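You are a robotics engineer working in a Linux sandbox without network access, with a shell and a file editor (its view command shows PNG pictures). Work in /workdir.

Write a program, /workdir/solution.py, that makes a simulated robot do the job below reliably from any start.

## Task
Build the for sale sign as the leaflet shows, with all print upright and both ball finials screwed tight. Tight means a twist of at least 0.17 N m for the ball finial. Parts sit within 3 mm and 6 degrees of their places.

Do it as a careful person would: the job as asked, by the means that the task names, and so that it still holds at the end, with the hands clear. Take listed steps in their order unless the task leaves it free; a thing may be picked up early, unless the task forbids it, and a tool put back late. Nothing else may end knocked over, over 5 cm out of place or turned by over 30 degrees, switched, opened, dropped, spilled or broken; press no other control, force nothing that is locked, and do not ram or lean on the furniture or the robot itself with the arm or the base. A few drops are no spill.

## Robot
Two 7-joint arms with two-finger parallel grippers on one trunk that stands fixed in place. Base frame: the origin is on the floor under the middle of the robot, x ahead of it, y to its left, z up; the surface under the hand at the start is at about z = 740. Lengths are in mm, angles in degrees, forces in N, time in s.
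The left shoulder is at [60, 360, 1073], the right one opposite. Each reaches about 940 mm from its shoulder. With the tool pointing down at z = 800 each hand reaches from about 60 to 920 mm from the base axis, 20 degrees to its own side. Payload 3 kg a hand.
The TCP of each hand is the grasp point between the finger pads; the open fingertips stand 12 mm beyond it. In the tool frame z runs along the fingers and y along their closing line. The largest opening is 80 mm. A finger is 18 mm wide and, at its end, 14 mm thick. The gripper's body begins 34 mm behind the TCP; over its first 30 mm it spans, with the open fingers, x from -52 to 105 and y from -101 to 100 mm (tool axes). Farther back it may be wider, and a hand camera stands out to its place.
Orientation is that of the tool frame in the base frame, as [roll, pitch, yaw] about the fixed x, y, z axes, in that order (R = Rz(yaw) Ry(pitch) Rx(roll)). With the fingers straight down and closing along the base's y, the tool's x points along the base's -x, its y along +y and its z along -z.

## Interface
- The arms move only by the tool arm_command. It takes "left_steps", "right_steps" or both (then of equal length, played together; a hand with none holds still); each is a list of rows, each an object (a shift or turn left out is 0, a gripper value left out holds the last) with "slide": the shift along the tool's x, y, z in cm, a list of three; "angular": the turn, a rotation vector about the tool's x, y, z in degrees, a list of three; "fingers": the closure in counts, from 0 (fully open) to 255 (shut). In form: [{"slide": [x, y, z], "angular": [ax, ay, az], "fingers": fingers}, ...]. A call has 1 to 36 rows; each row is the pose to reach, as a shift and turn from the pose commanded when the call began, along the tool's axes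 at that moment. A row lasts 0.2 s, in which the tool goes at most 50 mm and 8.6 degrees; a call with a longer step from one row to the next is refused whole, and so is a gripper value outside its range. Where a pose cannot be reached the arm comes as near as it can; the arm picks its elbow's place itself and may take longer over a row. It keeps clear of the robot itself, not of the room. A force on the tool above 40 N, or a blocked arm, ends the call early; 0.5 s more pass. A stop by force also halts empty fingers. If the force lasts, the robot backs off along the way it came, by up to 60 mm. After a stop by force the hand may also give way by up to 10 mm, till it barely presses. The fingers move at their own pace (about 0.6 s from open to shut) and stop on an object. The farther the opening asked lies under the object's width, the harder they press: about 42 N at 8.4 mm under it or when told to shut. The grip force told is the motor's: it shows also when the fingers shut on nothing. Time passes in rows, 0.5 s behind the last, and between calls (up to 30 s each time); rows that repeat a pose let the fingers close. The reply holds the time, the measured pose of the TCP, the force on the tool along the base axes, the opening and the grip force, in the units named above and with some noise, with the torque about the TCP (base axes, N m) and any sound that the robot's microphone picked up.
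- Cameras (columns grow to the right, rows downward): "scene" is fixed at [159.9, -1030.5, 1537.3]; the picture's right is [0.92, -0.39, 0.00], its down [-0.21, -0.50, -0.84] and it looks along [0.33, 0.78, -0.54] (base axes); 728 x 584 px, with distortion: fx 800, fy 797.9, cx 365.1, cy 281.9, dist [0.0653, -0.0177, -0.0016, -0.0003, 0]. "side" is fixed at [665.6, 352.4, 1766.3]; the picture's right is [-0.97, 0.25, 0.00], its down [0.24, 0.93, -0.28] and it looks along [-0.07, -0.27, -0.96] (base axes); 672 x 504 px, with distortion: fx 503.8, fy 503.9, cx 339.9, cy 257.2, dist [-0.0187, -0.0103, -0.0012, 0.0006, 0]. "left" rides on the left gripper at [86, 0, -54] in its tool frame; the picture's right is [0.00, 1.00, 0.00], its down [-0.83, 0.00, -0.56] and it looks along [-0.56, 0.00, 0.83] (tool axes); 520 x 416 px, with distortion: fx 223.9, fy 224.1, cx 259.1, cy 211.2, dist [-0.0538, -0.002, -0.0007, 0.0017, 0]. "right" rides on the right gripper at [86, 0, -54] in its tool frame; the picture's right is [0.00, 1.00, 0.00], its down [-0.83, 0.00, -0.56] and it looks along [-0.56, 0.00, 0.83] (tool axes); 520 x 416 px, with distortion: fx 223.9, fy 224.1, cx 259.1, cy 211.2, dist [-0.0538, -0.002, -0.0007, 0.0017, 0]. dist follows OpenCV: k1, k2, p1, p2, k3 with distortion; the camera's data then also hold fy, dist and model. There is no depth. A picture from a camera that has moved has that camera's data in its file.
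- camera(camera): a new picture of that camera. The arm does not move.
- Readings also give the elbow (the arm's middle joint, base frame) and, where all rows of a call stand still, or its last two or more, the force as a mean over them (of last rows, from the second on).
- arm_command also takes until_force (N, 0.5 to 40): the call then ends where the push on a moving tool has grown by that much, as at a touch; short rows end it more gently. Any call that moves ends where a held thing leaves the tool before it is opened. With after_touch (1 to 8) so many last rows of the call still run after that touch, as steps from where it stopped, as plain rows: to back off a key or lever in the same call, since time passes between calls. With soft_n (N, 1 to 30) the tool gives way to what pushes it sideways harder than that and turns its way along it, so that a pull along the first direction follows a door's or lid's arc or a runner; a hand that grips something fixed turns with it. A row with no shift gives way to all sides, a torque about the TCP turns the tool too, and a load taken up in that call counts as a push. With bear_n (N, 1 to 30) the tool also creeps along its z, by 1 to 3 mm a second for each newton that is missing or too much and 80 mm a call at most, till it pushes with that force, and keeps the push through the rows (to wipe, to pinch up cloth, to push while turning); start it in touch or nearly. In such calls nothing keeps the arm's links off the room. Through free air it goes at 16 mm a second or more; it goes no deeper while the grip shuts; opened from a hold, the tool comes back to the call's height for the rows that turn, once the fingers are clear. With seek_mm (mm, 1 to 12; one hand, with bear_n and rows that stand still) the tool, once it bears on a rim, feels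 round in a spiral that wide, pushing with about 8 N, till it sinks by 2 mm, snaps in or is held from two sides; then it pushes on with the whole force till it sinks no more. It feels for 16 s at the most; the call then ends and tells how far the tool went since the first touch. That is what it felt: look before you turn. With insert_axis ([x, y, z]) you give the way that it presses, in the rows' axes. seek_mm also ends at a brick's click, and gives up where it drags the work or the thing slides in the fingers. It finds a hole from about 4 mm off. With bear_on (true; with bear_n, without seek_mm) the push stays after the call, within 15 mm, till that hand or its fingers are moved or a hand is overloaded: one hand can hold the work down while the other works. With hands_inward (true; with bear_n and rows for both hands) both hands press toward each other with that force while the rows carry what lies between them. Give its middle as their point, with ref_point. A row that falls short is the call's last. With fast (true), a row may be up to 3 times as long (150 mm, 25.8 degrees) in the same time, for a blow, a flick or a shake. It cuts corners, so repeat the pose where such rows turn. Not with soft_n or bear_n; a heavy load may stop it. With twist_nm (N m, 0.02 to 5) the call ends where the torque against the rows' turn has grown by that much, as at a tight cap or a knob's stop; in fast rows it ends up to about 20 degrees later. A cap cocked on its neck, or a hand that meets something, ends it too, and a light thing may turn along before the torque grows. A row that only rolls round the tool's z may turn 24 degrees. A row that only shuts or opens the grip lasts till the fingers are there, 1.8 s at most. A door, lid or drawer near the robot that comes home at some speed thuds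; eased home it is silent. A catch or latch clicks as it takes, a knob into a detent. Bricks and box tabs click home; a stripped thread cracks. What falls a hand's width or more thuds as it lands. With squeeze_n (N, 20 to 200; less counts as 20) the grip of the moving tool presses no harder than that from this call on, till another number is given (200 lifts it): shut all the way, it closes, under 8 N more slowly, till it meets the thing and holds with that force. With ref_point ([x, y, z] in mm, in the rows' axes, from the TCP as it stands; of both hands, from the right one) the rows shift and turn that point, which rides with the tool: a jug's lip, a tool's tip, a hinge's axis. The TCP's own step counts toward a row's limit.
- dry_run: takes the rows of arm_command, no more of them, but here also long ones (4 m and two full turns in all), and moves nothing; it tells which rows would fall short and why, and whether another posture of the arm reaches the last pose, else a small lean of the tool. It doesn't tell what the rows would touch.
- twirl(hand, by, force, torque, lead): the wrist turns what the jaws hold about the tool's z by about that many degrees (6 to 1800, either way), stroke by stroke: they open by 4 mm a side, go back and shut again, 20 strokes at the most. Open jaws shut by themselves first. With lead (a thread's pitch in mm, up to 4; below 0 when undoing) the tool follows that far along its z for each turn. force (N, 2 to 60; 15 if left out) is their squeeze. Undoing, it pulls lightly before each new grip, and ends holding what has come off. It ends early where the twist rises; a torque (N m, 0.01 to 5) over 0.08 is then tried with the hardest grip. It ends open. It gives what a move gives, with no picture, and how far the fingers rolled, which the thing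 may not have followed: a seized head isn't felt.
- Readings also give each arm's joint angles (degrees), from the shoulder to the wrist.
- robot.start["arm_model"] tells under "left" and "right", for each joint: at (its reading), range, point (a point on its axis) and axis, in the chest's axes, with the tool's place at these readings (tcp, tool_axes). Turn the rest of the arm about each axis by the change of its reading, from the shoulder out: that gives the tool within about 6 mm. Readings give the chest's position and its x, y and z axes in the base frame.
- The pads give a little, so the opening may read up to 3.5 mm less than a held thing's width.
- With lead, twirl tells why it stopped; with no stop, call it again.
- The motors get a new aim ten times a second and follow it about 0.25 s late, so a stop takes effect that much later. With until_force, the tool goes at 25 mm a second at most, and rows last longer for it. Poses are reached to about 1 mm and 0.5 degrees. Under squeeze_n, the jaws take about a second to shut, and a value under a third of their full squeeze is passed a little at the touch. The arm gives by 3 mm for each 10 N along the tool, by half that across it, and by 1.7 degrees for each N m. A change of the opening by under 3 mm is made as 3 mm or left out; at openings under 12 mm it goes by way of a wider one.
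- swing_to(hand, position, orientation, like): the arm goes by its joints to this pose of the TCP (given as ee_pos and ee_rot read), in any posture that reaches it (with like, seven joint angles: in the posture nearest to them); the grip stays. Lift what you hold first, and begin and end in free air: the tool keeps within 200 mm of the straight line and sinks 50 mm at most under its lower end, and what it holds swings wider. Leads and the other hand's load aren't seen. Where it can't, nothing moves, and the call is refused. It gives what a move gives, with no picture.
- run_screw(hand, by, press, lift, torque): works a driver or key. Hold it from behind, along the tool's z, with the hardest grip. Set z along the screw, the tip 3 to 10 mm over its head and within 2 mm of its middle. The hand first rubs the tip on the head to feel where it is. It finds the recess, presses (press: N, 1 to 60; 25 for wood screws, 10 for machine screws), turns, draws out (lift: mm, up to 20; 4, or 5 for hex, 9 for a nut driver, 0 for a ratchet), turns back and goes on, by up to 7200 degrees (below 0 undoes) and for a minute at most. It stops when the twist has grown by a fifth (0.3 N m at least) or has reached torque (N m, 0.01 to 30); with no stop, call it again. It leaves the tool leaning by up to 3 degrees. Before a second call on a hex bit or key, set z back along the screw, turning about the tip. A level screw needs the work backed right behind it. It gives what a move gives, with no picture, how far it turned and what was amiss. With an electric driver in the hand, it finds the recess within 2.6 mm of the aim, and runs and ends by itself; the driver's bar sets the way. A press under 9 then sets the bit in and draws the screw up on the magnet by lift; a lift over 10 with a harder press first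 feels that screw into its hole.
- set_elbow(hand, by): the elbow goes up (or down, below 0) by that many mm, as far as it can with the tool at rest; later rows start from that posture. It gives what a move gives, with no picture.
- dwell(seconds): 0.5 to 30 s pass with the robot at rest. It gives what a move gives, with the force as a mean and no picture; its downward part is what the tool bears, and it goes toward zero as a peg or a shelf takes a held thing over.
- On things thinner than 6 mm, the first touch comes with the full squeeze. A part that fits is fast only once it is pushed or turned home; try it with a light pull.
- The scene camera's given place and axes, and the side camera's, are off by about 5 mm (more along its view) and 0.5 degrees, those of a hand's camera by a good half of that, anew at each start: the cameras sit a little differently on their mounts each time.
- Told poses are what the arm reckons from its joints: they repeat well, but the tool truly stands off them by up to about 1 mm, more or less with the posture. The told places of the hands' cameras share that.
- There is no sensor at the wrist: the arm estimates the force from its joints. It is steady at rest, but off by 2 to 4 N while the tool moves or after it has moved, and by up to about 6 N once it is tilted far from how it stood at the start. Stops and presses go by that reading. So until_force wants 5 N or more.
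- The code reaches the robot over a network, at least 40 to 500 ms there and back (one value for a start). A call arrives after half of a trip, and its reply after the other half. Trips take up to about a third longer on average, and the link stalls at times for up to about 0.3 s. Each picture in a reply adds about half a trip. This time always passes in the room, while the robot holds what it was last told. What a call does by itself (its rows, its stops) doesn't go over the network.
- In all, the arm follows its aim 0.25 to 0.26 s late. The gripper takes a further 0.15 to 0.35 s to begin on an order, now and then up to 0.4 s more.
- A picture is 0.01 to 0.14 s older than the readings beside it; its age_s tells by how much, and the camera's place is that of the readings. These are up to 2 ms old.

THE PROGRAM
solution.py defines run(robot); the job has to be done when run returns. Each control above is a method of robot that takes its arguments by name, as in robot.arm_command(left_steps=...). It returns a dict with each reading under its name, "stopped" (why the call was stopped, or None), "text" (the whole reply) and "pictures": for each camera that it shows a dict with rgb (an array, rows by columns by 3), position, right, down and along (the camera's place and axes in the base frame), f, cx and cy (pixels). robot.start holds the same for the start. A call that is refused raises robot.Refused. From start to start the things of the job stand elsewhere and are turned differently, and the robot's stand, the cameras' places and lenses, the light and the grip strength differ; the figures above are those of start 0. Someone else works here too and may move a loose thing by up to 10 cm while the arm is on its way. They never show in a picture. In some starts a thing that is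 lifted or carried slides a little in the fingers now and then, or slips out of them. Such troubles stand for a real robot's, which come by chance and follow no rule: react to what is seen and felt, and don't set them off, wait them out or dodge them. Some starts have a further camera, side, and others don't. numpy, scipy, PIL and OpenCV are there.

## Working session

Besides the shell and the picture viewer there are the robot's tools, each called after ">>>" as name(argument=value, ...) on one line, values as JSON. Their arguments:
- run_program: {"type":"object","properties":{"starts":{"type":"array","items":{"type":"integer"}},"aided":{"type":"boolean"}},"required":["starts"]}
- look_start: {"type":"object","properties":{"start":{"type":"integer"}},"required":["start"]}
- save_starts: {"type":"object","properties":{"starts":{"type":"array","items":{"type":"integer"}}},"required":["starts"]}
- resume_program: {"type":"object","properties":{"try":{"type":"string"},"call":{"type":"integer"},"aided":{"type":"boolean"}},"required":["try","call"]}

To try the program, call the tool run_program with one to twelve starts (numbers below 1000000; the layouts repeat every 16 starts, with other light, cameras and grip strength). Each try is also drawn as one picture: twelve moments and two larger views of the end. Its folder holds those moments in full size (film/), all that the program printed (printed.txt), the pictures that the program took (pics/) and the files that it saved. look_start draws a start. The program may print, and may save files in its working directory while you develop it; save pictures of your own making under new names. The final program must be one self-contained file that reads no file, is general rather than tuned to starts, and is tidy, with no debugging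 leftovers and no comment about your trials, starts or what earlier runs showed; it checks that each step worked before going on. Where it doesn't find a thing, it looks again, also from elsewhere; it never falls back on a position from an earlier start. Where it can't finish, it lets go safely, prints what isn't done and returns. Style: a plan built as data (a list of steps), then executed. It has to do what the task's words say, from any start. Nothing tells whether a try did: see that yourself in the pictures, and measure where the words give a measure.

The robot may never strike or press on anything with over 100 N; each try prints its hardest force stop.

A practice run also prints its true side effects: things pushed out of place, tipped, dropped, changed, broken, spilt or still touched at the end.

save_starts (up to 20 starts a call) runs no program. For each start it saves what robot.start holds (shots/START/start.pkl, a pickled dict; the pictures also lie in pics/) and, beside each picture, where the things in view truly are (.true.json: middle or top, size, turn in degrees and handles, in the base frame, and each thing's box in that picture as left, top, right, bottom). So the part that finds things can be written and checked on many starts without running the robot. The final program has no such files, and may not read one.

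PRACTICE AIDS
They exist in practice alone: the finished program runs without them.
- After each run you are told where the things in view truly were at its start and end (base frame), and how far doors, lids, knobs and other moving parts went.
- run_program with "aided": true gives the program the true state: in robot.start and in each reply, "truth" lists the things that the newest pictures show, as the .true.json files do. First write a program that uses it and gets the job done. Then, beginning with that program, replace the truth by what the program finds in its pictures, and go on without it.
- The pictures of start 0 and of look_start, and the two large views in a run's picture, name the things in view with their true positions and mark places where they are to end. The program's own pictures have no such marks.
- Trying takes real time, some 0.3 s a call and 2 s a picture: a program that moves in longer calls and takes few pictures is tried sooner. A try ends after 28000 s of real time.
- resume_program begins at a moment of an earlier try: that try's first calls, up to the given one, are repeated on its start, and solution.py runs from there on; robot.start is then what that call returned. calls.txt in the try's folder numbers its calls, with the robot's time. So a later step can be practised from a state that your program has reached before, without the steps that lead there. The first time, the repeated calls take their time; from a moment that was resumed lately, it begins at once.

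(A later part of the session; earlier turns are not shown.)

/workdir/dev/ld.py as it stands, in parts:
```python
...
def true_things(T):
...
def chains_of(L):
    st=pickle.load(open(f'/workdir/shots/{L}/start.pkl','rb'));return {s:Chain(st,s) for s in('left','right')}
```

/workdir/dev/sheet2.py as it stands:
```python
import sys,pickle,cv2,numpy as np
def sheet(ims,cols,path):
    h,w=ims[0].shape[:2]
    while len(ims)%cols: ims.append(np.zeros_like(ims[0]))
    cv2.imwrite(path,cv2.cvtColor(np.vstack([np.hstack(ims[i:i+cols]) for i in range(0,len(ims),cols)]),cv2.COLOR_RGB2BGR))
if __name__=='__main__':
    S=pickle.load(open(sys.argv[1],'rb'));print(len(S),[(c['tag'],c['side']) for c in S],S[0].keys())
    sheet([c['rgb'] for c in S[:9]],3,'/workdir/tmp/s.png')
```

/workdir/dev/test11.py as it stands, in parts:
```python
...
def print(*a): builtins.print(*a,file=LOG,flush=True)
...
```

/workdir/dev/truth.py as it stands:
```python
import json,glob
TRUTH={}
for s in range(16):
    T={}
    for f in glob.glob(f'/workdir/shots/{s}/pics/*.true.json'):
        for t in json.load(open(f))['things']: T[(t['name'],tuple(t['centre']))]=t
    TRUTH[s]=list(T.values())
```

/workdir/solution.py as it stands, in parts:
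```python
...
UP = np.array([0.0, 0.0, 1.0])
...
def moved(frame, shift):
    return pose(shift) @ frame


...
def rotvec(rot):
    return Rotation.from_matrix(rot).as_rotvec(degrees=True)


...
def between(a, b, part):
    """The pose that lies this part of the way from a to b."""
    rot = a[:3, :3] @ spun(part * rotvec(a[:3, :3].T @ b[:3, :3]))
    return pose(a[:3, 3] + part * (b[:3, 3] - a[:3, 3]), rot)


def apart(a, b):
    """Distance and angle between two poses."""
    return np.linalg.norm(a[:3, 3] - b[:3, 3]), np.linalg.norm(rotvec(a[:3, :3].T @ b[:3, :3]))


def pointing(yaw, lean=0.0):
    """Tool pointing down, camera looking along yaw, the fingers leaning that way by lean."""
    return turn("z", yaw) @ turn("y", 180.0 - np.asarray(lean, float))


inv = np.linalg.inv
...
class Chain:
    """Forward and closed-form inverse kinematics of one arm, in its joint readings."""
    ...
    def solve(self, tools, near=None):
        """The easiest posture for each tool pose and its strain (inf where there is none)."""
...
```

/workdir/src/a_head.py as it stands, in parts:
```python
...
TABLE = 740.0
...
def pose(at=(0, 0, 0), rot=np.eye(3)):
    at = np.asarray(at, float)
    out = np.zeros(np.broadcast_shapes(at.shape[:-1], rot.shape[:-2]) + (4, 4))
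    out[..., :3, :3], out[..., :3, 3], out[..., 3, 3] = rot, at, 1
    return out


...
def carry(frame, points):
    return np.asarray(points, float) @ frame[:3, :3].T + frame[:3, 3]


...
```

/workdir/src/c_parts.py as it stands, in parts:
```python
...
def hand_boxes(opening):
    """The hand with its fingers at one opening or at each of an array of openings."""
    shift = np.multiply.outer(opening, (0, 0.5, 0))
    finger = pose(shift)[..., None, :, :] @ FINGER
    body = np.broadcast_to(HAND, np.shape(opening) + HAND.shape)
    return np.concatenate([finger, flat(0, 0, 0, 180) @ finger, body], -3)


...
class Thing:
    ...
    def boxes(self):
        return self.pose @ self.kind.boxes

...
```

View /workdir/tmp/s.png

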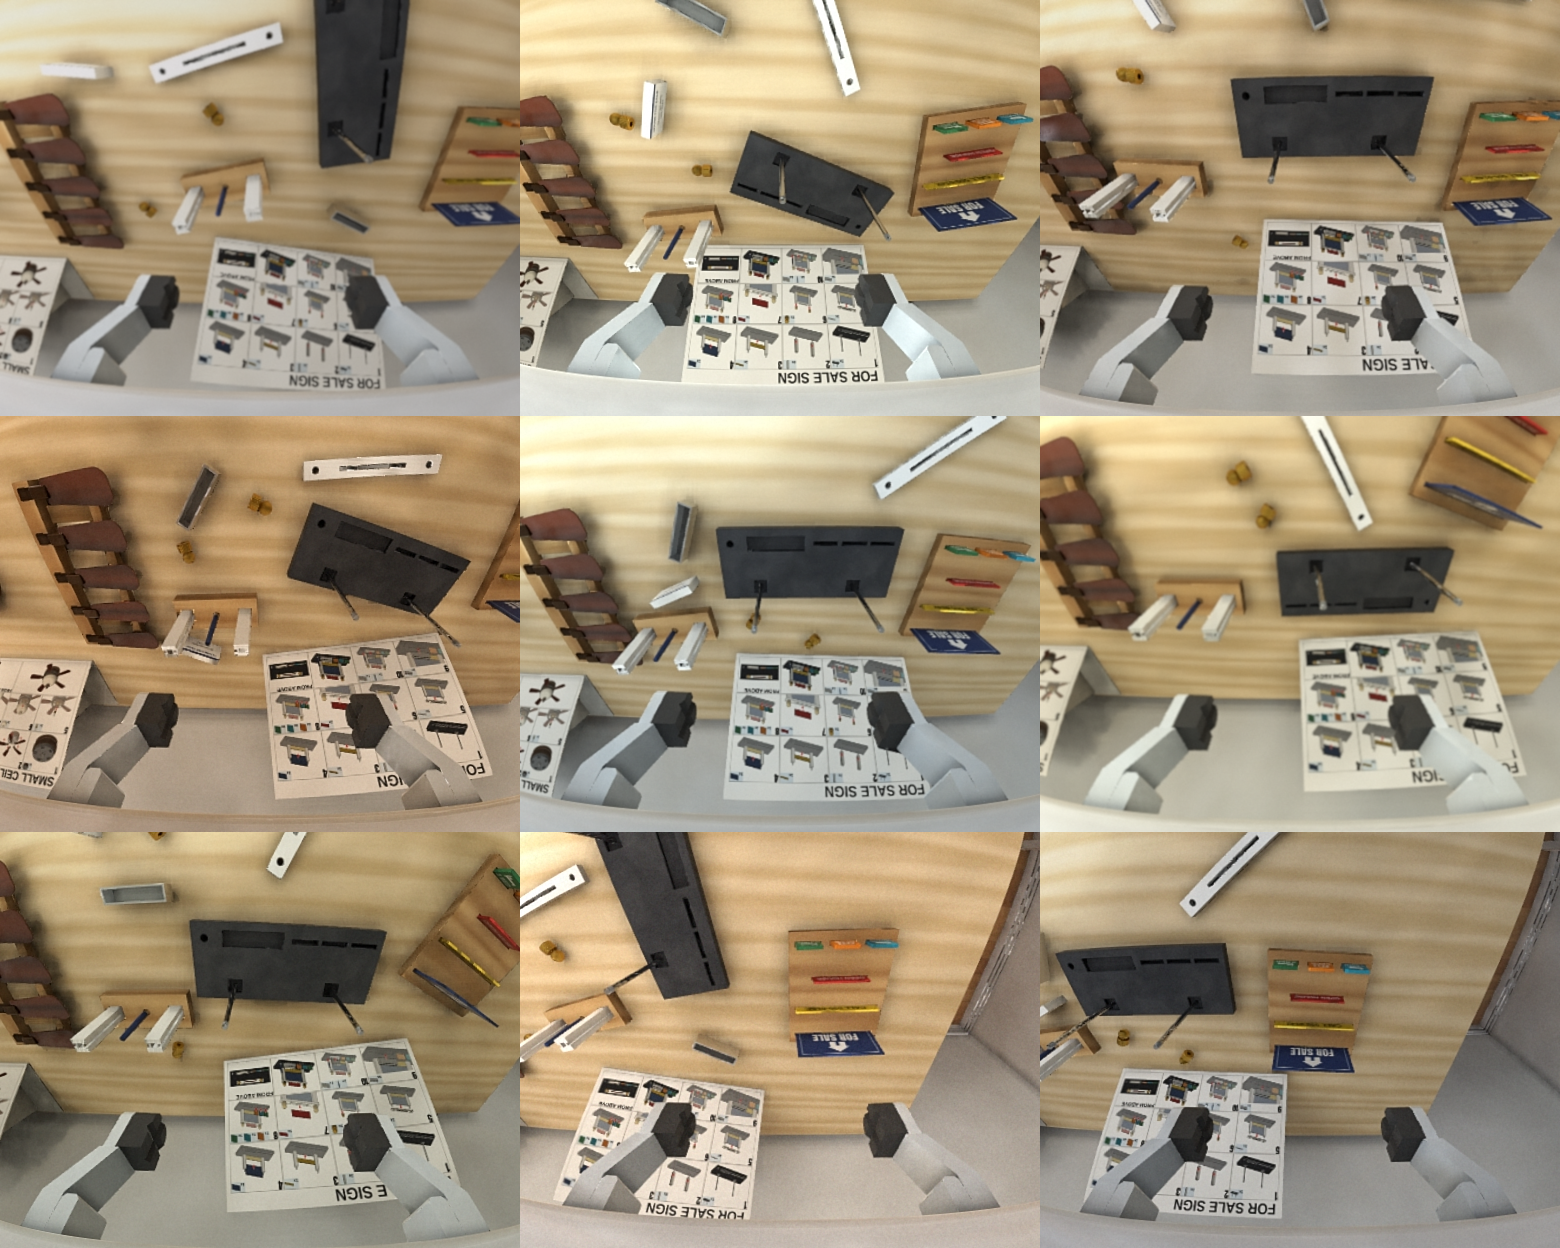

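```bash
cd /workdir && cat > src/e_views.py <<'EOF'


# ---------------------------------------------------------------- pictures

PALM = box((-23, 21), (-104, 104), (-70, -34))
TABLE_SPOTS = np.array(list(itertools.product(range(330, 900, 8), range(-560, 560, 8), [TABLE])))


class View:
    """A picture of a hand camera. `mounts` holds how each camera truly sits on its hand."""

    def __init__(self, picture, side, tool, opening, mounts):
        self.side, self.tool, self.mounts = side, tool, mounts
        left, _, right = np.linalg.svd(np.array([picture[key] for key in ("right", "down", "along")]).T)
        self.told = pose(picture["position"], left @ right)
        self.focal = np.array([picture["f"], picture.get("fy", picture["f"])])
        self.centre = np.array([picture["cx"], picture["cy"]])
        self.lens = picture.get("dist", np.zeros(5))
        self.rgb = cv2.GaussianBlur(picture["rgb"].astype(np.float32), (0, 0), 0.6)
        self.free = np.ones(self.rgb.shape[:2], np.uint8)
        self.free = 1 - cv2.dilate(self.cover(tool @ np.array([*hand_boxes(opening)[:6], PALM])), np.ones((5, 5)))

    def camera(self):
        return self.told @ self.mounts[self.side]

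    def project(self, points):
        """Pixels of points, also well outside the picture."""
        local = (points - self.camera()[:3, 3]) @ self.camera()[:3, :3]
        x, y = np.moveaxis(local[..., :2] / np.maximum(local[..., 2:], 1e-3), -1, 0)
        k1, k2, p1, p2, k3 = self.lens
        r2 = np.minimum(x * x + y * y, 3.0)
        gain = 1 + r2 * (k1 + r2 * (k2 + r2 * k3))
        near = r2 < 3
        bent = np.stack([x * gain + near * (2 * p1 * x * y + p2 * (r2 + 2 * x * x)),
                         y * gain + near * (2 * p2 * x * y + p1 * (r2 + 2 * y * y))], -1)
        return np.clip(bent * self.focal + self.centre, -5000, 5000)

    def sample(self, image, pixels, smooth=cv2.INTER_LINEAR):
        """Values of an image at pixels; 0 outside of it."""
        rows = pixels.reshape(-1, 2).astype(np.float32)
        rows = np.pad(rows, ((0, -len(rows) % 512 or 512), (0, 0))).reshape(-1, 512, 2)
        values = cv2.remap(image, rows, None, smooth).reshape(-1, *image.shape[2:])
        return values[:pixels.size // 2].reshape(pixels.shape[:-1] + image.shape[2:])

    def sees(self, pixels):
        return self.sample(self.free, pixels, cv2.INTER_NEAREST) > 0

    def cover(self, boxes):
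        """The pixels that boxes take up."""
        mask = np.zeros(self.rgb.shape[:2], np.uint8)
        for one in boxes:
            corners = carry(one, CORNERS)
            points = corners[:, None] + np.linspace(0, 0.5, 5)[:, None, None, None] * (corners - corners[:, None])
            cv2.fillConvexPoly(mask, cv2.convexHull(self.project(points.reshape(-1, 3)).round().astype(np.int32)), 1)
        return mask
EOF
cat > dev/vd.py <<'EOF'
exec(open('/workdir/dev/ld.py').read())
from sheet2 import sheet
def load(L,tags=('survey','base')):
    S=pickle.load(open(f'/workdir/runs/007_start{L}/survey.pkl','rb'));M={'left':np.eye(4),'right':np.eye(4)}
    return [View(c,c['side'],c['tool'],c['opening'],M) for c in S if c['tag'] in tags]
def draw(v,things,k=1,col=(255,0,255)):
    im=cv2.resize(v.rgb.clip(0,255).astype(np.uint8),None,fx=k,fy=k,interpolation=cv2.INTER_CUBIC)
    for b in things:
        c=carry(b,CORNERS)
        for i in range(8):
            for j in (1,2,4):
                if i&j==0:
                    p=(v.project(c[i]+np.linspace(0,1,9)[:,None]*(c[i|j]-c[i]))+.5)*k-.5
                    if abs(p).max()<1500*k: cv2.polylines(im,[(p*16).astype(np.int32)],False,col,1,cv2.LINE_AA,4)
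    return im
EOF
cat > dev/c1.py <<'EOF'
exec(open('/workdir/dev/vd.py').read())
import collections
D=collections.defaultdict(list)
for L in (2,4,5,7,8,10,13,14):
    V=load(L);T=true_things(TRUTH[L])
    for v in V:
        px=v.project(TABLE_SPOTS);ok=v.sees(px)
        c=v.sample(v.rgb,px)[ok];ref=np.median(np.log(c+8),0)
        f=np.log(v.rgb+8)-ref;F=np.dstack([f[...,0]-f[...,1],f[...,2]-f[...,1],f.mean(2)])
        cov={t:v.cover(t.boxes()[:1]) for t in T};allc=sum(m.astype(int) for t,m in cov.items() if t.name not in('rack','stand'))
        for t in T:
            m=cov[t]>0
            m&=(allc==(0 if t.name in('rack','stand') else 1))
            m=cv2.erode(m.astype(np.uint8),np.ones((5,5) if t.name!='pen' else (3,3)))>0;m&=v.free>0
            if m.sum()>5: D[t.name].append(F[m][::max(1,m.sum()//300)])
        near=TABLE_SPOTS[:,0]<800;near&=TABLE_SPOTS[:,1]>-400
        m=ok&near&(v.sample(cv2.dilate(sum(cov.values()),np.ones((5,5))),px)==0)
        D['table'].append(v.sample(F,px[m])[::10])
np.set_printoptions(precision=2)
im=np.full((900,1300,3),255,np.uint8)
cols={'base':(0,0,0),'strip':(220,200,0),'panel':(0,0,140),'plate':(220,0,0),'green tile':(0,170,0),'teal tile':(0,190,200),'orange tile':(255,130,0),'post':(190,190,255),'rail':(255,150,255),'holder':(120,120,120),'pack':(150,255,150),'pen':(100,0,200),'finial':(150,110,0),'rack':(200,140,100),'stand':(160,100,80),'table':(255,220,170)}
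P=[]
for n,a in D.items():
    a=np.vstack(a);print(f'{n:12}',len(a),*np.percentile(a,[10,50,90],axis=0).T)
    for p in a[np.random.permutation(len(a))[:1500]]: P.append((p,cols[n]))
for i in np.random.permutation(len(P)):
    p,c=P[i];cv2.circle(im,(int(300+p[0]*250),int(450-p[1]*330)),1,c,-1);cv2.circle(im,(int(1100+p[2]*220),int(450-p[1]*330)),1,c,-1)
cv2.imwrite('/workdir/tmp/s.png',im[...,::-1])
EOF
OMP_NUM_THREADS=1 python3 dev/c1.py
```

```text
base         33325 [-0.16 -0.14 -0.09] [0.21 0.28 0.31] [-1.23 -0.93 -0.79]
strip        31282 [0.04 0.09 0.13] [-1.   -0.63 -0.24] [-1.03 -0.57 -0.2 ]
panel        30410 [-0.28 -0.13  0.02] [0.12 0.41 0.68] [-1.1  -0.74 -0.16]
plate        25461 [0.21 0.51 0.88] [-0.13  0.    0.15] [-1.11 -0.74 -0.4 ]
green tile   17354 [-0.61 -0.3   0.05] [-0.22 -0.13  0.02] [-1.01 -0.63 -0.28]
post         56261 [-0.12 -0.1  -0.  ] [0.06 0.19 0.23] [-0.22  0.08  0.37]
rail         33525 [-0.15 -0.13 -0.09] [0.17 0.25 0.27] [-0.21  0.36  0.5 ]
holder       27680 [-0.14 -0.07  0.01] [-0.01  0.16  0.25] [-0.82 -0.28  0.  ]
pack         26523 [-0.13 -0.1  -0.05] [0.11 0.2  0.27] [-0.26  0.12  0.46]
pen          15013 [-0.22 -0.03  0.09] [-0.12  0.18  0.57] [-1.01 -0.51  0.01]
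finial       42087 [0.02 0.13 0.2 ] [-0.76 -0.55 -0.04] [-0.82 -0.5  -0.05]
rack         33731 [0.08 0.12 0.16] [-0.2  -0.14 -0.09] [-0.65 -0.33 -0.16]
stand        31772 [0.06 0.09 0.16] [-0.21 -0.12 -0.08] [-0.78 -0.15  0.02]
table        31288 [-0.04 -0.01  0.01] [-0.04  0.01  0.06] [-0.1   0.08  0.29]
orange tile  12830 [0.16 0.28 0.42] [-0.67 -0.28 -0.09] [-0.86 -0.46 -0.21]
teal tile    10116 [-0.84 -0.42 -0.02] [0.02 0.26 0.36] [-0.84 -0.48 -0.17]
```

View /workdir/tmp/s.png

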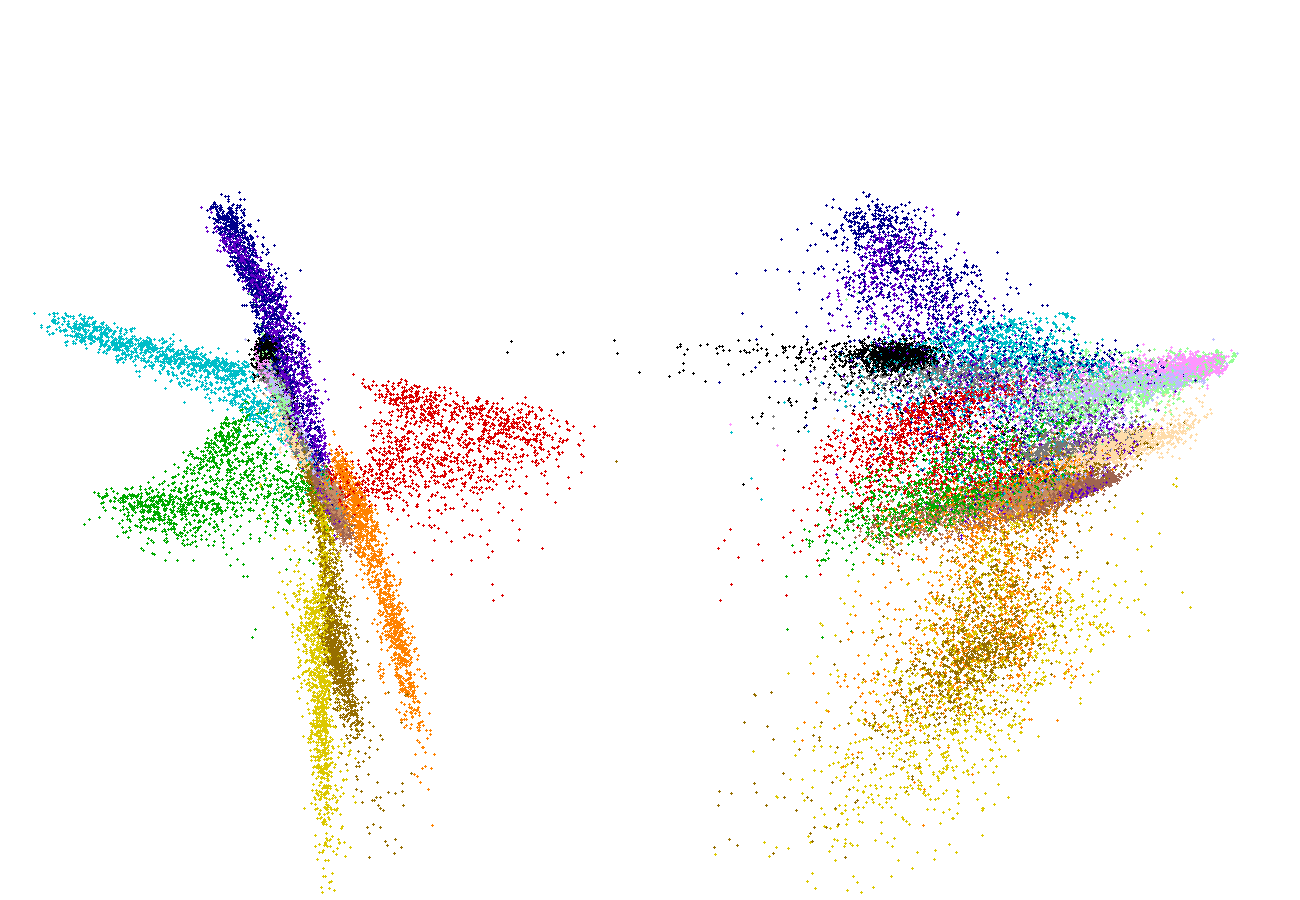

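```bash
cd /workdir && sed -n 1,60p runs/011_start0/log.txt | cut -c1-420 | head -30; sed -n 1,12p runs/011_start0/calls.txt | cut -c1-200; python3 - <<'EOF'
import pickle
s=pickle.load(open('/workdir/shots/3/start.pkl','rb'));print([k for k in s]); print({k:v for k,v in s['pictures']['left'].items() if k!='rgb'})
import numpy as np
for L in range(16):
    s=pickle.load(open(f'/workdir/shots/{L}/start.pkl','rb'));print(L,s['left_ee_pos'],s['right_ee_pos'],s['chest position'],list(s['pictures']))
EOF
```

```text
post shut 9.9 err [0.2 0.  0.1] rot [ 0.1  0.1 -0. ] z 873.1 F [-0.1  0.   0.8] o 24.0 
post lifted 13.2 err [-0.2 -0.2 -0.8] rot [ 0.   0.2 -0. ] z 1052.2 F [-0.3 -0.8 -0.2] o 24.0 
STOP stopped in row 34 (right hand): the force on the tool changed by as much as was asked; the commanded pose now lies on the row's line, as far along as the tool got []
post touch 24.1 err [ 0.1 -0.1  1.3] rot [ 0.3  0.1 -0. ] z 879.9 F [-0.2  0.1  0.1] o 24.0 stopped in row 34 (right hand): the force on the tool changed by as much as was asked; the commanded pose now lies on the row's line, as far along as the tool got
post open 25.5 err [ 0.1 -0.1  1.3] rot [ 0.3  0.1 -0. ] z 879.9 F [-0.2 -0.1  0.2] o 40.0 
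post shut 35.7 err [-0.1 -0.4  0.1] rot [-0.  -0.1 -0.1] z 873.1 F [ 0.5 -0.3  1.6] o 24.0 
post lifted 38.9 err [-0.1  0.  -0.4] rot [-0.   0.  -0.1] z 1052.6 F [ 0.1 -0.1 -0.8] o 24.0 
STOP stopped in row 34 (right hand): the force on the tool changed by as much as was asked; the commanded pose now lies on the row's line, as far along as the tool got []
post touch 50.6 err [ 0.4 -0.   1.2] rot [0.2 0.1 0.1] z 879.8 F [-0.5 -0.7  1.3] o 24.0 stopped in row 34 (right hand): the force on the tool changed by as much as was asked; the commanded pose now lies on the row's line, as far along as the tool got
post open 52.0 err [ 0.4 -0.   1.2] rot [0.2 0.1 0.1] z 879.8 F [-0.4 -0.5  1.1] o 40.0 
strip shut 66.9 err [ 0.6 -1.5  5.1] rot [2.  0.  0.5] z 778.1 F [-3.  -3.1 12.5] o 3.2 
strip lifted 70.1 err [ 0.5  0.6 -0.1] rot [-0.  -0.1  0.1] z 952.9 F [-0.4  1.8 -0.8] o 3.2 
STOP stopped in row 6 (left hand): the force on the tool passed its limit at 40 N (the readings are from after the stop); the commanded pose is now the measured one []
STOP stopped in row 2 (left hand): the force on the tool changed by as much as was asked; the commanded pose now lies on the row's line, as far along as the tool got []
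strip table touch 76.9 err [-0.9 -0.3  6.6] rot [-0.3  0.2 -0.3] z 778.7 F [-0.6  1.5  2. ] o 3.2 stopped in row 2 (left hand): the force on the tool changed by as much as was asked; the commanded pose now lies on the row's line, as far along as the tool got
strip table seek 94.3 err [-1.  -1.2  4.8] rot [ 0.6 -0.  -2. ] z 776.9 F [-2.8  3.9  7.2] o 3.2 the left tool went since the first touch: [-0.1, -0.2, -0.8]
STOP stopped in row 2 (left hand): the force on the tool changed by as much as was asked; the commanded pose now lies on the row's line, as far along as the tool got []
strip table touch 95.5 err [-1.1 -2.3  4.7] rot [ 0.7 -0.1 -1.9] z 776.8 F [-1.4 -0.2  6.3] o 3.2 stopped in row 2 (left hand): the force on the tool changed by as much as was asked; the commanded pose now lies on the row's line, as far along as the tool got
strip table seek 112.5 err [-1.9 -0.6  4.8] rot [ 0.6 -0.1 -3.8] z 776.9 F [0.7 1.6 6.9] o 3.2 the left tool went since the first touch: [-0.8, 1.6, 0.2]
STOP stopped in row 2 (left hand): the force on the tool changed by as much as was asked; the commanded pose now lies on the row's line, as far along as the tool got []
strip table touch 113.8 err [-1.9 -1.3  5.3] rot [ 0.3 -0.1 -3.2] z 777.4 F [0.9 1.5 2.5] o 3.2 stopped in row 2 (left hand): the force on the tool changed by as much as was asked; the commanded pose now lies on the row's line, as far along as the tool got
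STOP stopped in row 2 (left hand): the force on the tool passed its limit at 40 N (the readings are from after the stop); the commanded pose is now the measured one []
strip table seek 127.6 err [ 0.4 -0.2  0.6] rot [3.2 0.3 1.6] z 772.7 F [-0.4  1.2 -0.1] o 3.2 the left tool went since the first touch: [1.8, 1.2, -4.8] | stopped in row 2 (left hand): the force on the tool passed its limit at 40 N (the readings are from after the stop); the commanded pose is now the measured one
strip table open 129.1 err [0.2 1.  0.5] rot [3.2 0.3 1.7] z 772.6 F [-0.4  0.1  0.8] o 20.2 
strip2 shut 142.8 err [-0.4 -0.1  0. ] rot [-0.1 -0.1 -0.1] z 767.0 F [-0.3 -0.7  2.1] o 4.0 
strip2 lifted 145.9 err [-0.3  0.5  0. ] rot [-0.1  0.   0. ] z 947.0 F [-1.5 -0.6  0. ] o 3.0 
strip touch 155.0 err [ 0.2  0.1 45.4] rot [ 0.1 -0.1  0.1] z 836.4 F [1.2 0.3 1.1] o 3.0 
strip open 156.2 err [ 0.1  0.1 45.5] rot [ 0.1 -0.1  0.1] z 836.5 F [1.2 0.3 1.4] o 20.0 
panel shut 169.4 err [-0.3  0.2 -0.1] rot [0.1 0.1 0.1] z 832.9 F [ 0.3 -0.2  0.6] o 3.4 
panel lifted 172.7 err [-0.5 -0.1  0.3] rot [0.1 0.1 0.1] z 1013.3 F [-0.7  0.7 -1.9] o 3.4 
1 1.9 s swing_to
2 3.9 s swing_to
3 5.5 s arm_command
4 7.1 s arm_command
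5 8.5 s arm_command
6 9.9 s arm_command
7 11.6 s arm_command
8 13.2 s arm_command
9 14.7 s swing_to
10 15.8 s arm_command
11 16.1 s camera
12 24.1 s arm_command
['stopped', 'text', 'time', 'left_ee_pos', 'left_ee_rot', 'left_wrist_force', 'left_ft_torque', 'left_opening', 'left_gripper_force', 'left_joint angles', 'left_elbow', 'right_ee_pos', 'right_ee_rot', 'right_wrist_force', 'right_ft_torque', 'right_opening', 'right_gripper_force', 'right_joint angles', 'right_elbow', 'chest position', 'chest axes', 'pictures', 'arm_model']
{'position': array([ 388.5,  260.1, 1063.1]), 'right': array([-2.2e-03,  1.0e+00, -6.0e-04]), 'down': array([0.8258, 0.0021, 0.5641]), 'along': array([ 5.641e-01,  8.000e-04, -8.258e-01]), 'f': 223.9, 'cx': 259.1, 'cy': 211.2, 'fy': 224.1, 'dist': array([-0.0538, -0.002 , -0.0007,  0.0017,  0.    ]), 'model': 'radial', 'age_s': 0.048}
0 [502.7, 345.8, 1003.5] [606.2, -115.4, 1063.2] [-0.1, -0.0, 1073.2] ['scene', 'right', 'left', 'side']
1 [474.4, 221.1, 1092.7] [512.5, -226.2, 1082.3] [0.1, -0.0, 1072.9] ['scene', 'right', 'left', 'side']
2 [589.0, 182.1, 1028.0] [464.9, -227.2, 1030.2] [0.0, -0.1, 1073.0] ['scene', 'right', 'left', 'side']
3 [474.4, 260.8, 1009.4] [641.0, -175.6, 1069.7] [-0.0, -0.0, 1073.1] ['scene', 'right', 'left', 'side']
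4 [583.3, 247.8, 999.8] [543.5, -161.1, 1016.8] [-0.1, -0.0, 1073.0] ['scene', 'right', 'left', 'side']
5 [572.7, 170.3, 1010.5] [604.5, -349.2, 1067.6] [-0.0, -0.0, 1073.1] ['scene', 'right', 'left', 'side']
6 [509.8, 313.4, 1037.3] [578.9, -161.0, 1093.0] [-0.1, -0.0, 1073.1] ['scene', 'right', 'left', 'side']
7 [628.8, 232.5, 1028.9] [509.2, -213.4, 1051.0] [-0.0, -0.0, 1073.1] ['scene', 'right', 'left', 'side']
8 [533.6, 314.2, 1091.0] [406.4, -597.4, 1021.5] [-0.1, -0.0, 1073.1] ['scene', 'right', 'left', 'side']
9 [522.3, 109.8, 983.5] [334.6, -677.6, 997.8] [0.1, -0.0, 1073.0] ['scene', 'right', 'left', 'side']
10 [622.0, 295.0, 1054.2] [590.0, -287.9, 1021.6] [-0.1, -0.0, 1072.9] ['scene', 'right', 'left', 'side']
11 [637.5, 184.6, 994.1] [566.0, -390.1, 1019.7] [0.1, -0.1, 1073.1] ['scene', 'right', 'left', 'side']
12 [494.0, 268.7, 1000.3] [524.8, -225.0, 1031.2] [0.1, -0.2, 1072.9] ['scene', 'right', 'left', 'side']
13 [556.5, 244.8, 1005.1] [591.6, -302.7, 1043.8] [-0.2, -0.1, 1073.1] ['scene', 'right', 'left', 'side']
14 [570.9, 180.0, 1024.5] [349.2, -664.3, 1003.0] [0.0, -0.1, 1073.0] ['scene', 'right', 'left', 'side']
15 [593.9, 220.2, 1056.2] [493.7, -282.8, 1035.0] [-0.1, -0.1, 1073.2] ['scene', 'right', 'left', 'side']
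```

```bash
cd /workdir && cat > src/g_arm.py <<'EOF'


# ---------------------------------------------------------------- the arms

def counts(opening):
    return int(round(255 * (1 - opening / 80)))


def line(start, end, step=40.0):
    """Poses from start to end, no more than step apart."""
    length, angle = apart(start, end)
    rows = int(max(length / step, angle / 8)) + 1
    return [between(start, end, row / rows) for row in range(1, rows + 1)]


class Arm:
    """One arm with its last readings. `aim` is the pose that it was told to hold."""

    def __init__(self, robot, side):
        self.robot, self.side, self.chain = robot, side, Chain(robot.start, side)
        self.note(robot.start, self.read(robot.start))

    def read(self, reply):
        rot = Rotation.from_euler("xyz", reply[self.side + "_ee_rot"], degrees=True)
        return pose(reply[self.side + "_ee_pos"], rot.as_matrix())

    def note(self, reply, aim=None):
        """Takes in a reply. Where the hand did not get to its aim, it now aims at where it is."""
        self.at, self.stopped = self.read(reply), reply["stopped"]
        self.force, self.joints = (np.array(reply[self.side + key]) for key in ("_wrist_force", "_joint angles"))
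        self.opening = reply[self.side + "_opening"]
        self.arrived = aim is not None and not self.stopped and max(apart(aim, self.at)) < 4
        self.aim = aim if self.arrived else self.at
        return self.arrived

    def rows(self, path, opening=None):
        fingers = {} if opening is None else {"fingers": counts(opening)}
        return [{"slide": (step[:3, 3] / 10).tolist(), "angular": rotvec(step[:3, :3]).tolist(), **fingers}
                for step in inv(self.aim) @ np.array(path)]

    def follow(self, path, opening=None, **options):
        """Moves along the poses; tells whether it got to the last."""
        for first in range(0, len(path), 36):
            piece = path[first:first + 36]
            reply = self.robot.arm_command(**{self.side + "_steps": self.rows(piece, opening)}, **options)
            if not self.note(reply, piece[-1]):
                break
        return self.arrived

    def go(self, target, step=40.0, **options):
        return self.follow(line(self.aim, target, step), **options)

    def lift(self, height, step=40.0):
        return self.go(moved(self.aim, height * UP), step)

    def grip(self, opening, **options):
        self.follow([self.aim], opening, **options)

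    def swing(self, target, joints=None):
        """Goes to a pose high above the table by the joints."""
        joints = self.chain.solve(target[None])[0][0] if joints is None else joints
        angles = Rotation.from_matrix(target[:3, :3]).as_euler("xyz", degrees=True)
        try:
            reply = self.robot.swing_to(hand=self.side, position=target[:3, 3].tolist(),
                                        orientation=angles.tolist(), like=joints.tolist())
        except self.robot.Refused:
            return False
        return self.note(reply, target)

    def own(self, x, y, z):
        """A place on this arm's side of the table."""
        return x, y * np.sign(self.chain.shoulder[1]), z
EOF
cat > dev/hook.py <<'EOF'


# ================= dev hook
import pickle as _pk, time as _tm
np.set_printoptions(suppress=True,linewidth=220,precision=1)
_LOG=open('log.txt','w')
def log(*a): print(*a,file=_LOG,flush=True)
class Spy:
    def __init__(s,robot): s.r=robot;s.start=robot.start;s.Refused=robot.Refused;s.n=0;s.last=robot.start;s.f=open('pics.pkl','wb')
    def __getattr__(s,name):
        def call(**kw):
            try: r=getattr(s.r,name)(**kw)
            except s.Refused as e: log('  REFUSED',name,str(e)[:300]);raise
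            s.n+=1
            if name=='camera':
                c=dict(r['pictures'][kw['camera']]);c.update(side=kw['camera'],n=s.n,truth=r.get('truth'),last={k:v for k,v in s.last.items() if k.startswith(('left_','right_','time'))})
                _pk.dump(c,s.f);s.f.flush();log(f'  #{s.n} camera {kw["camera"]}');return r
            if name=='dry_run': return r
            s.last=r
            skip=('left_','right_','chest','time','left joints','right joints','stops so far','truth')
            txt=' | '.join(l[:200] for l in r['text'].split('\n') if l and not l.startswith(skip)).replace("the force on the tool changed by as much as was asked; the commanded pose now lies on the row's line, as far along as the tool got",'TOUCH')
            for side in [kw['hand']] if 'hand' in kw else [k[:-6] for k in kw if k.endswith('_steps')] or ['left','right']:
                opt={k:v for k,v in kw.items() if k not in('hand','position','orientation','like','insert_axis') and not k.endswith('_steps')}
                st=kw.get(side+'_steps',[])
                if st and 'fingers' in st[-1]: opt['f']=round(80-st[-1]['fingers']/255*80)
                log(f'  #{s.n} {r["time"]:.0f}s {name[:5]} {side[0]} n{len(st)}',r[side+'_ee_pos'],'F',r[side+'_wrist_force'],'o',r[side+'_opening'],opt or '',txt)
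            return r
        return call
EOF
cat > dev/t12.py <<'EOF'
def run(robot):
    robot=Spy(robot);A={s:Arm(robot,s) for s in('left','right')}
    for a in A.values(): a.lift(max(0,1100-a.at[2,3]))
    A['left'].swing(pose(A['left'].own(380,520,1100),pointing(0)))
    for s in('right','left'):
        a=A[s]
        for x,y,z,yaw,lean in((440,420,1110,0,0),(660,430,1110,0,0),(660,170,1110,0,0),(440,100,1110,0,0),(720,110,1100,180,-25),(770,380,1100,180,-25)):
            T=pose(a.own(x,y,z),pointing(yaw,lean));q,st=a.chain.solve(T[None]);ok=a.swing(T);log(ok,st,q,a.joints)
            robot.camera(camera=s)
        a.swing(pose(a.own(380,520,1100),pointing(0)))
EOF
cat > dev/build.sh <<'EOF'
#!/bin/bash
# build.sh [dev files...]
cd /workdir; cat src/*.py > solution.py; for f in "$@"; do cat dev/$f >> solution.py; done; python3 -m py_compile solution.py; wc -l solution.py
EOF
chmod +x dev/build.sh; dev/build.sh hook.py t12.py; python3 - <<'EOF'
exec(open('/workdir/dev/ld.py').read())
C=chains_of(0)
for s,g in(('left',1),('right',-1)):
  for x,y,z,yaw,lean in((720,110,1100,180,-25),(770,380,1100,180,-25),(720,110,1100,90*g,-25),(770,380,1100,135*g,-25),(770,380,1100,-135*g,-25)):
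    T=pose((x,y*g,z),pointing(yaw,lean));print(s,yaw,*C[s].solve(T[None]),carry(T,[86,0,-54]))
EOF
```

```text
953 solution.py
left 180 [[  29.5   15.7   -8.1  101.4  -10.8   40.3 -151. ]] [0.] [ 775.1  110.  1185.3]
left 180 [[  -6.8   15.7    5.5  102.    -1.2   37.4 -181. ]] [0.] [ 825.1  380.  1185.3]
left 90 [[17.1 23.8 -2.4 84.9 27.4 67.  95. ]] [0.2] [ 720.    54.9 1185.3]
left 135 [[ 39.3  30.9 -56.7  90.8  52.1  64.8 104. ]] [2.3] [ 809.   341.  1185.3]
left -135 [[   1.8   19.     0.    94.4  -23.3   51.3 -121. ]] [0.] [ 809.   419.  1185.3]
right 180 [[  29.5   15.7   -8.1  101.4  -10.8   40.3 -151. ]] [0.] [ 775.1 -110.  1185.3]
right 180 [[  -6.8   15.7    5.5  102.    -1.2   37.4 -181. ]] [0.] [ 825.1 -380.  1185.3]
right -90 [[17.1 23.8 -2.4 84.9 27.4 67.  95. ]] [0.2] [ 720.   -54.9 1185.3]
right -135 [[ 39.3  30.9 -56.7  90.8  52.1  64.8 104. ]] [2.3] [ 809.  -341.  1185.3]
right 135 [[   1.8   19.     0.    94.4  -23.3   51.3 -121. ]] [0.] [ 809.  -419.  1185.3]
```

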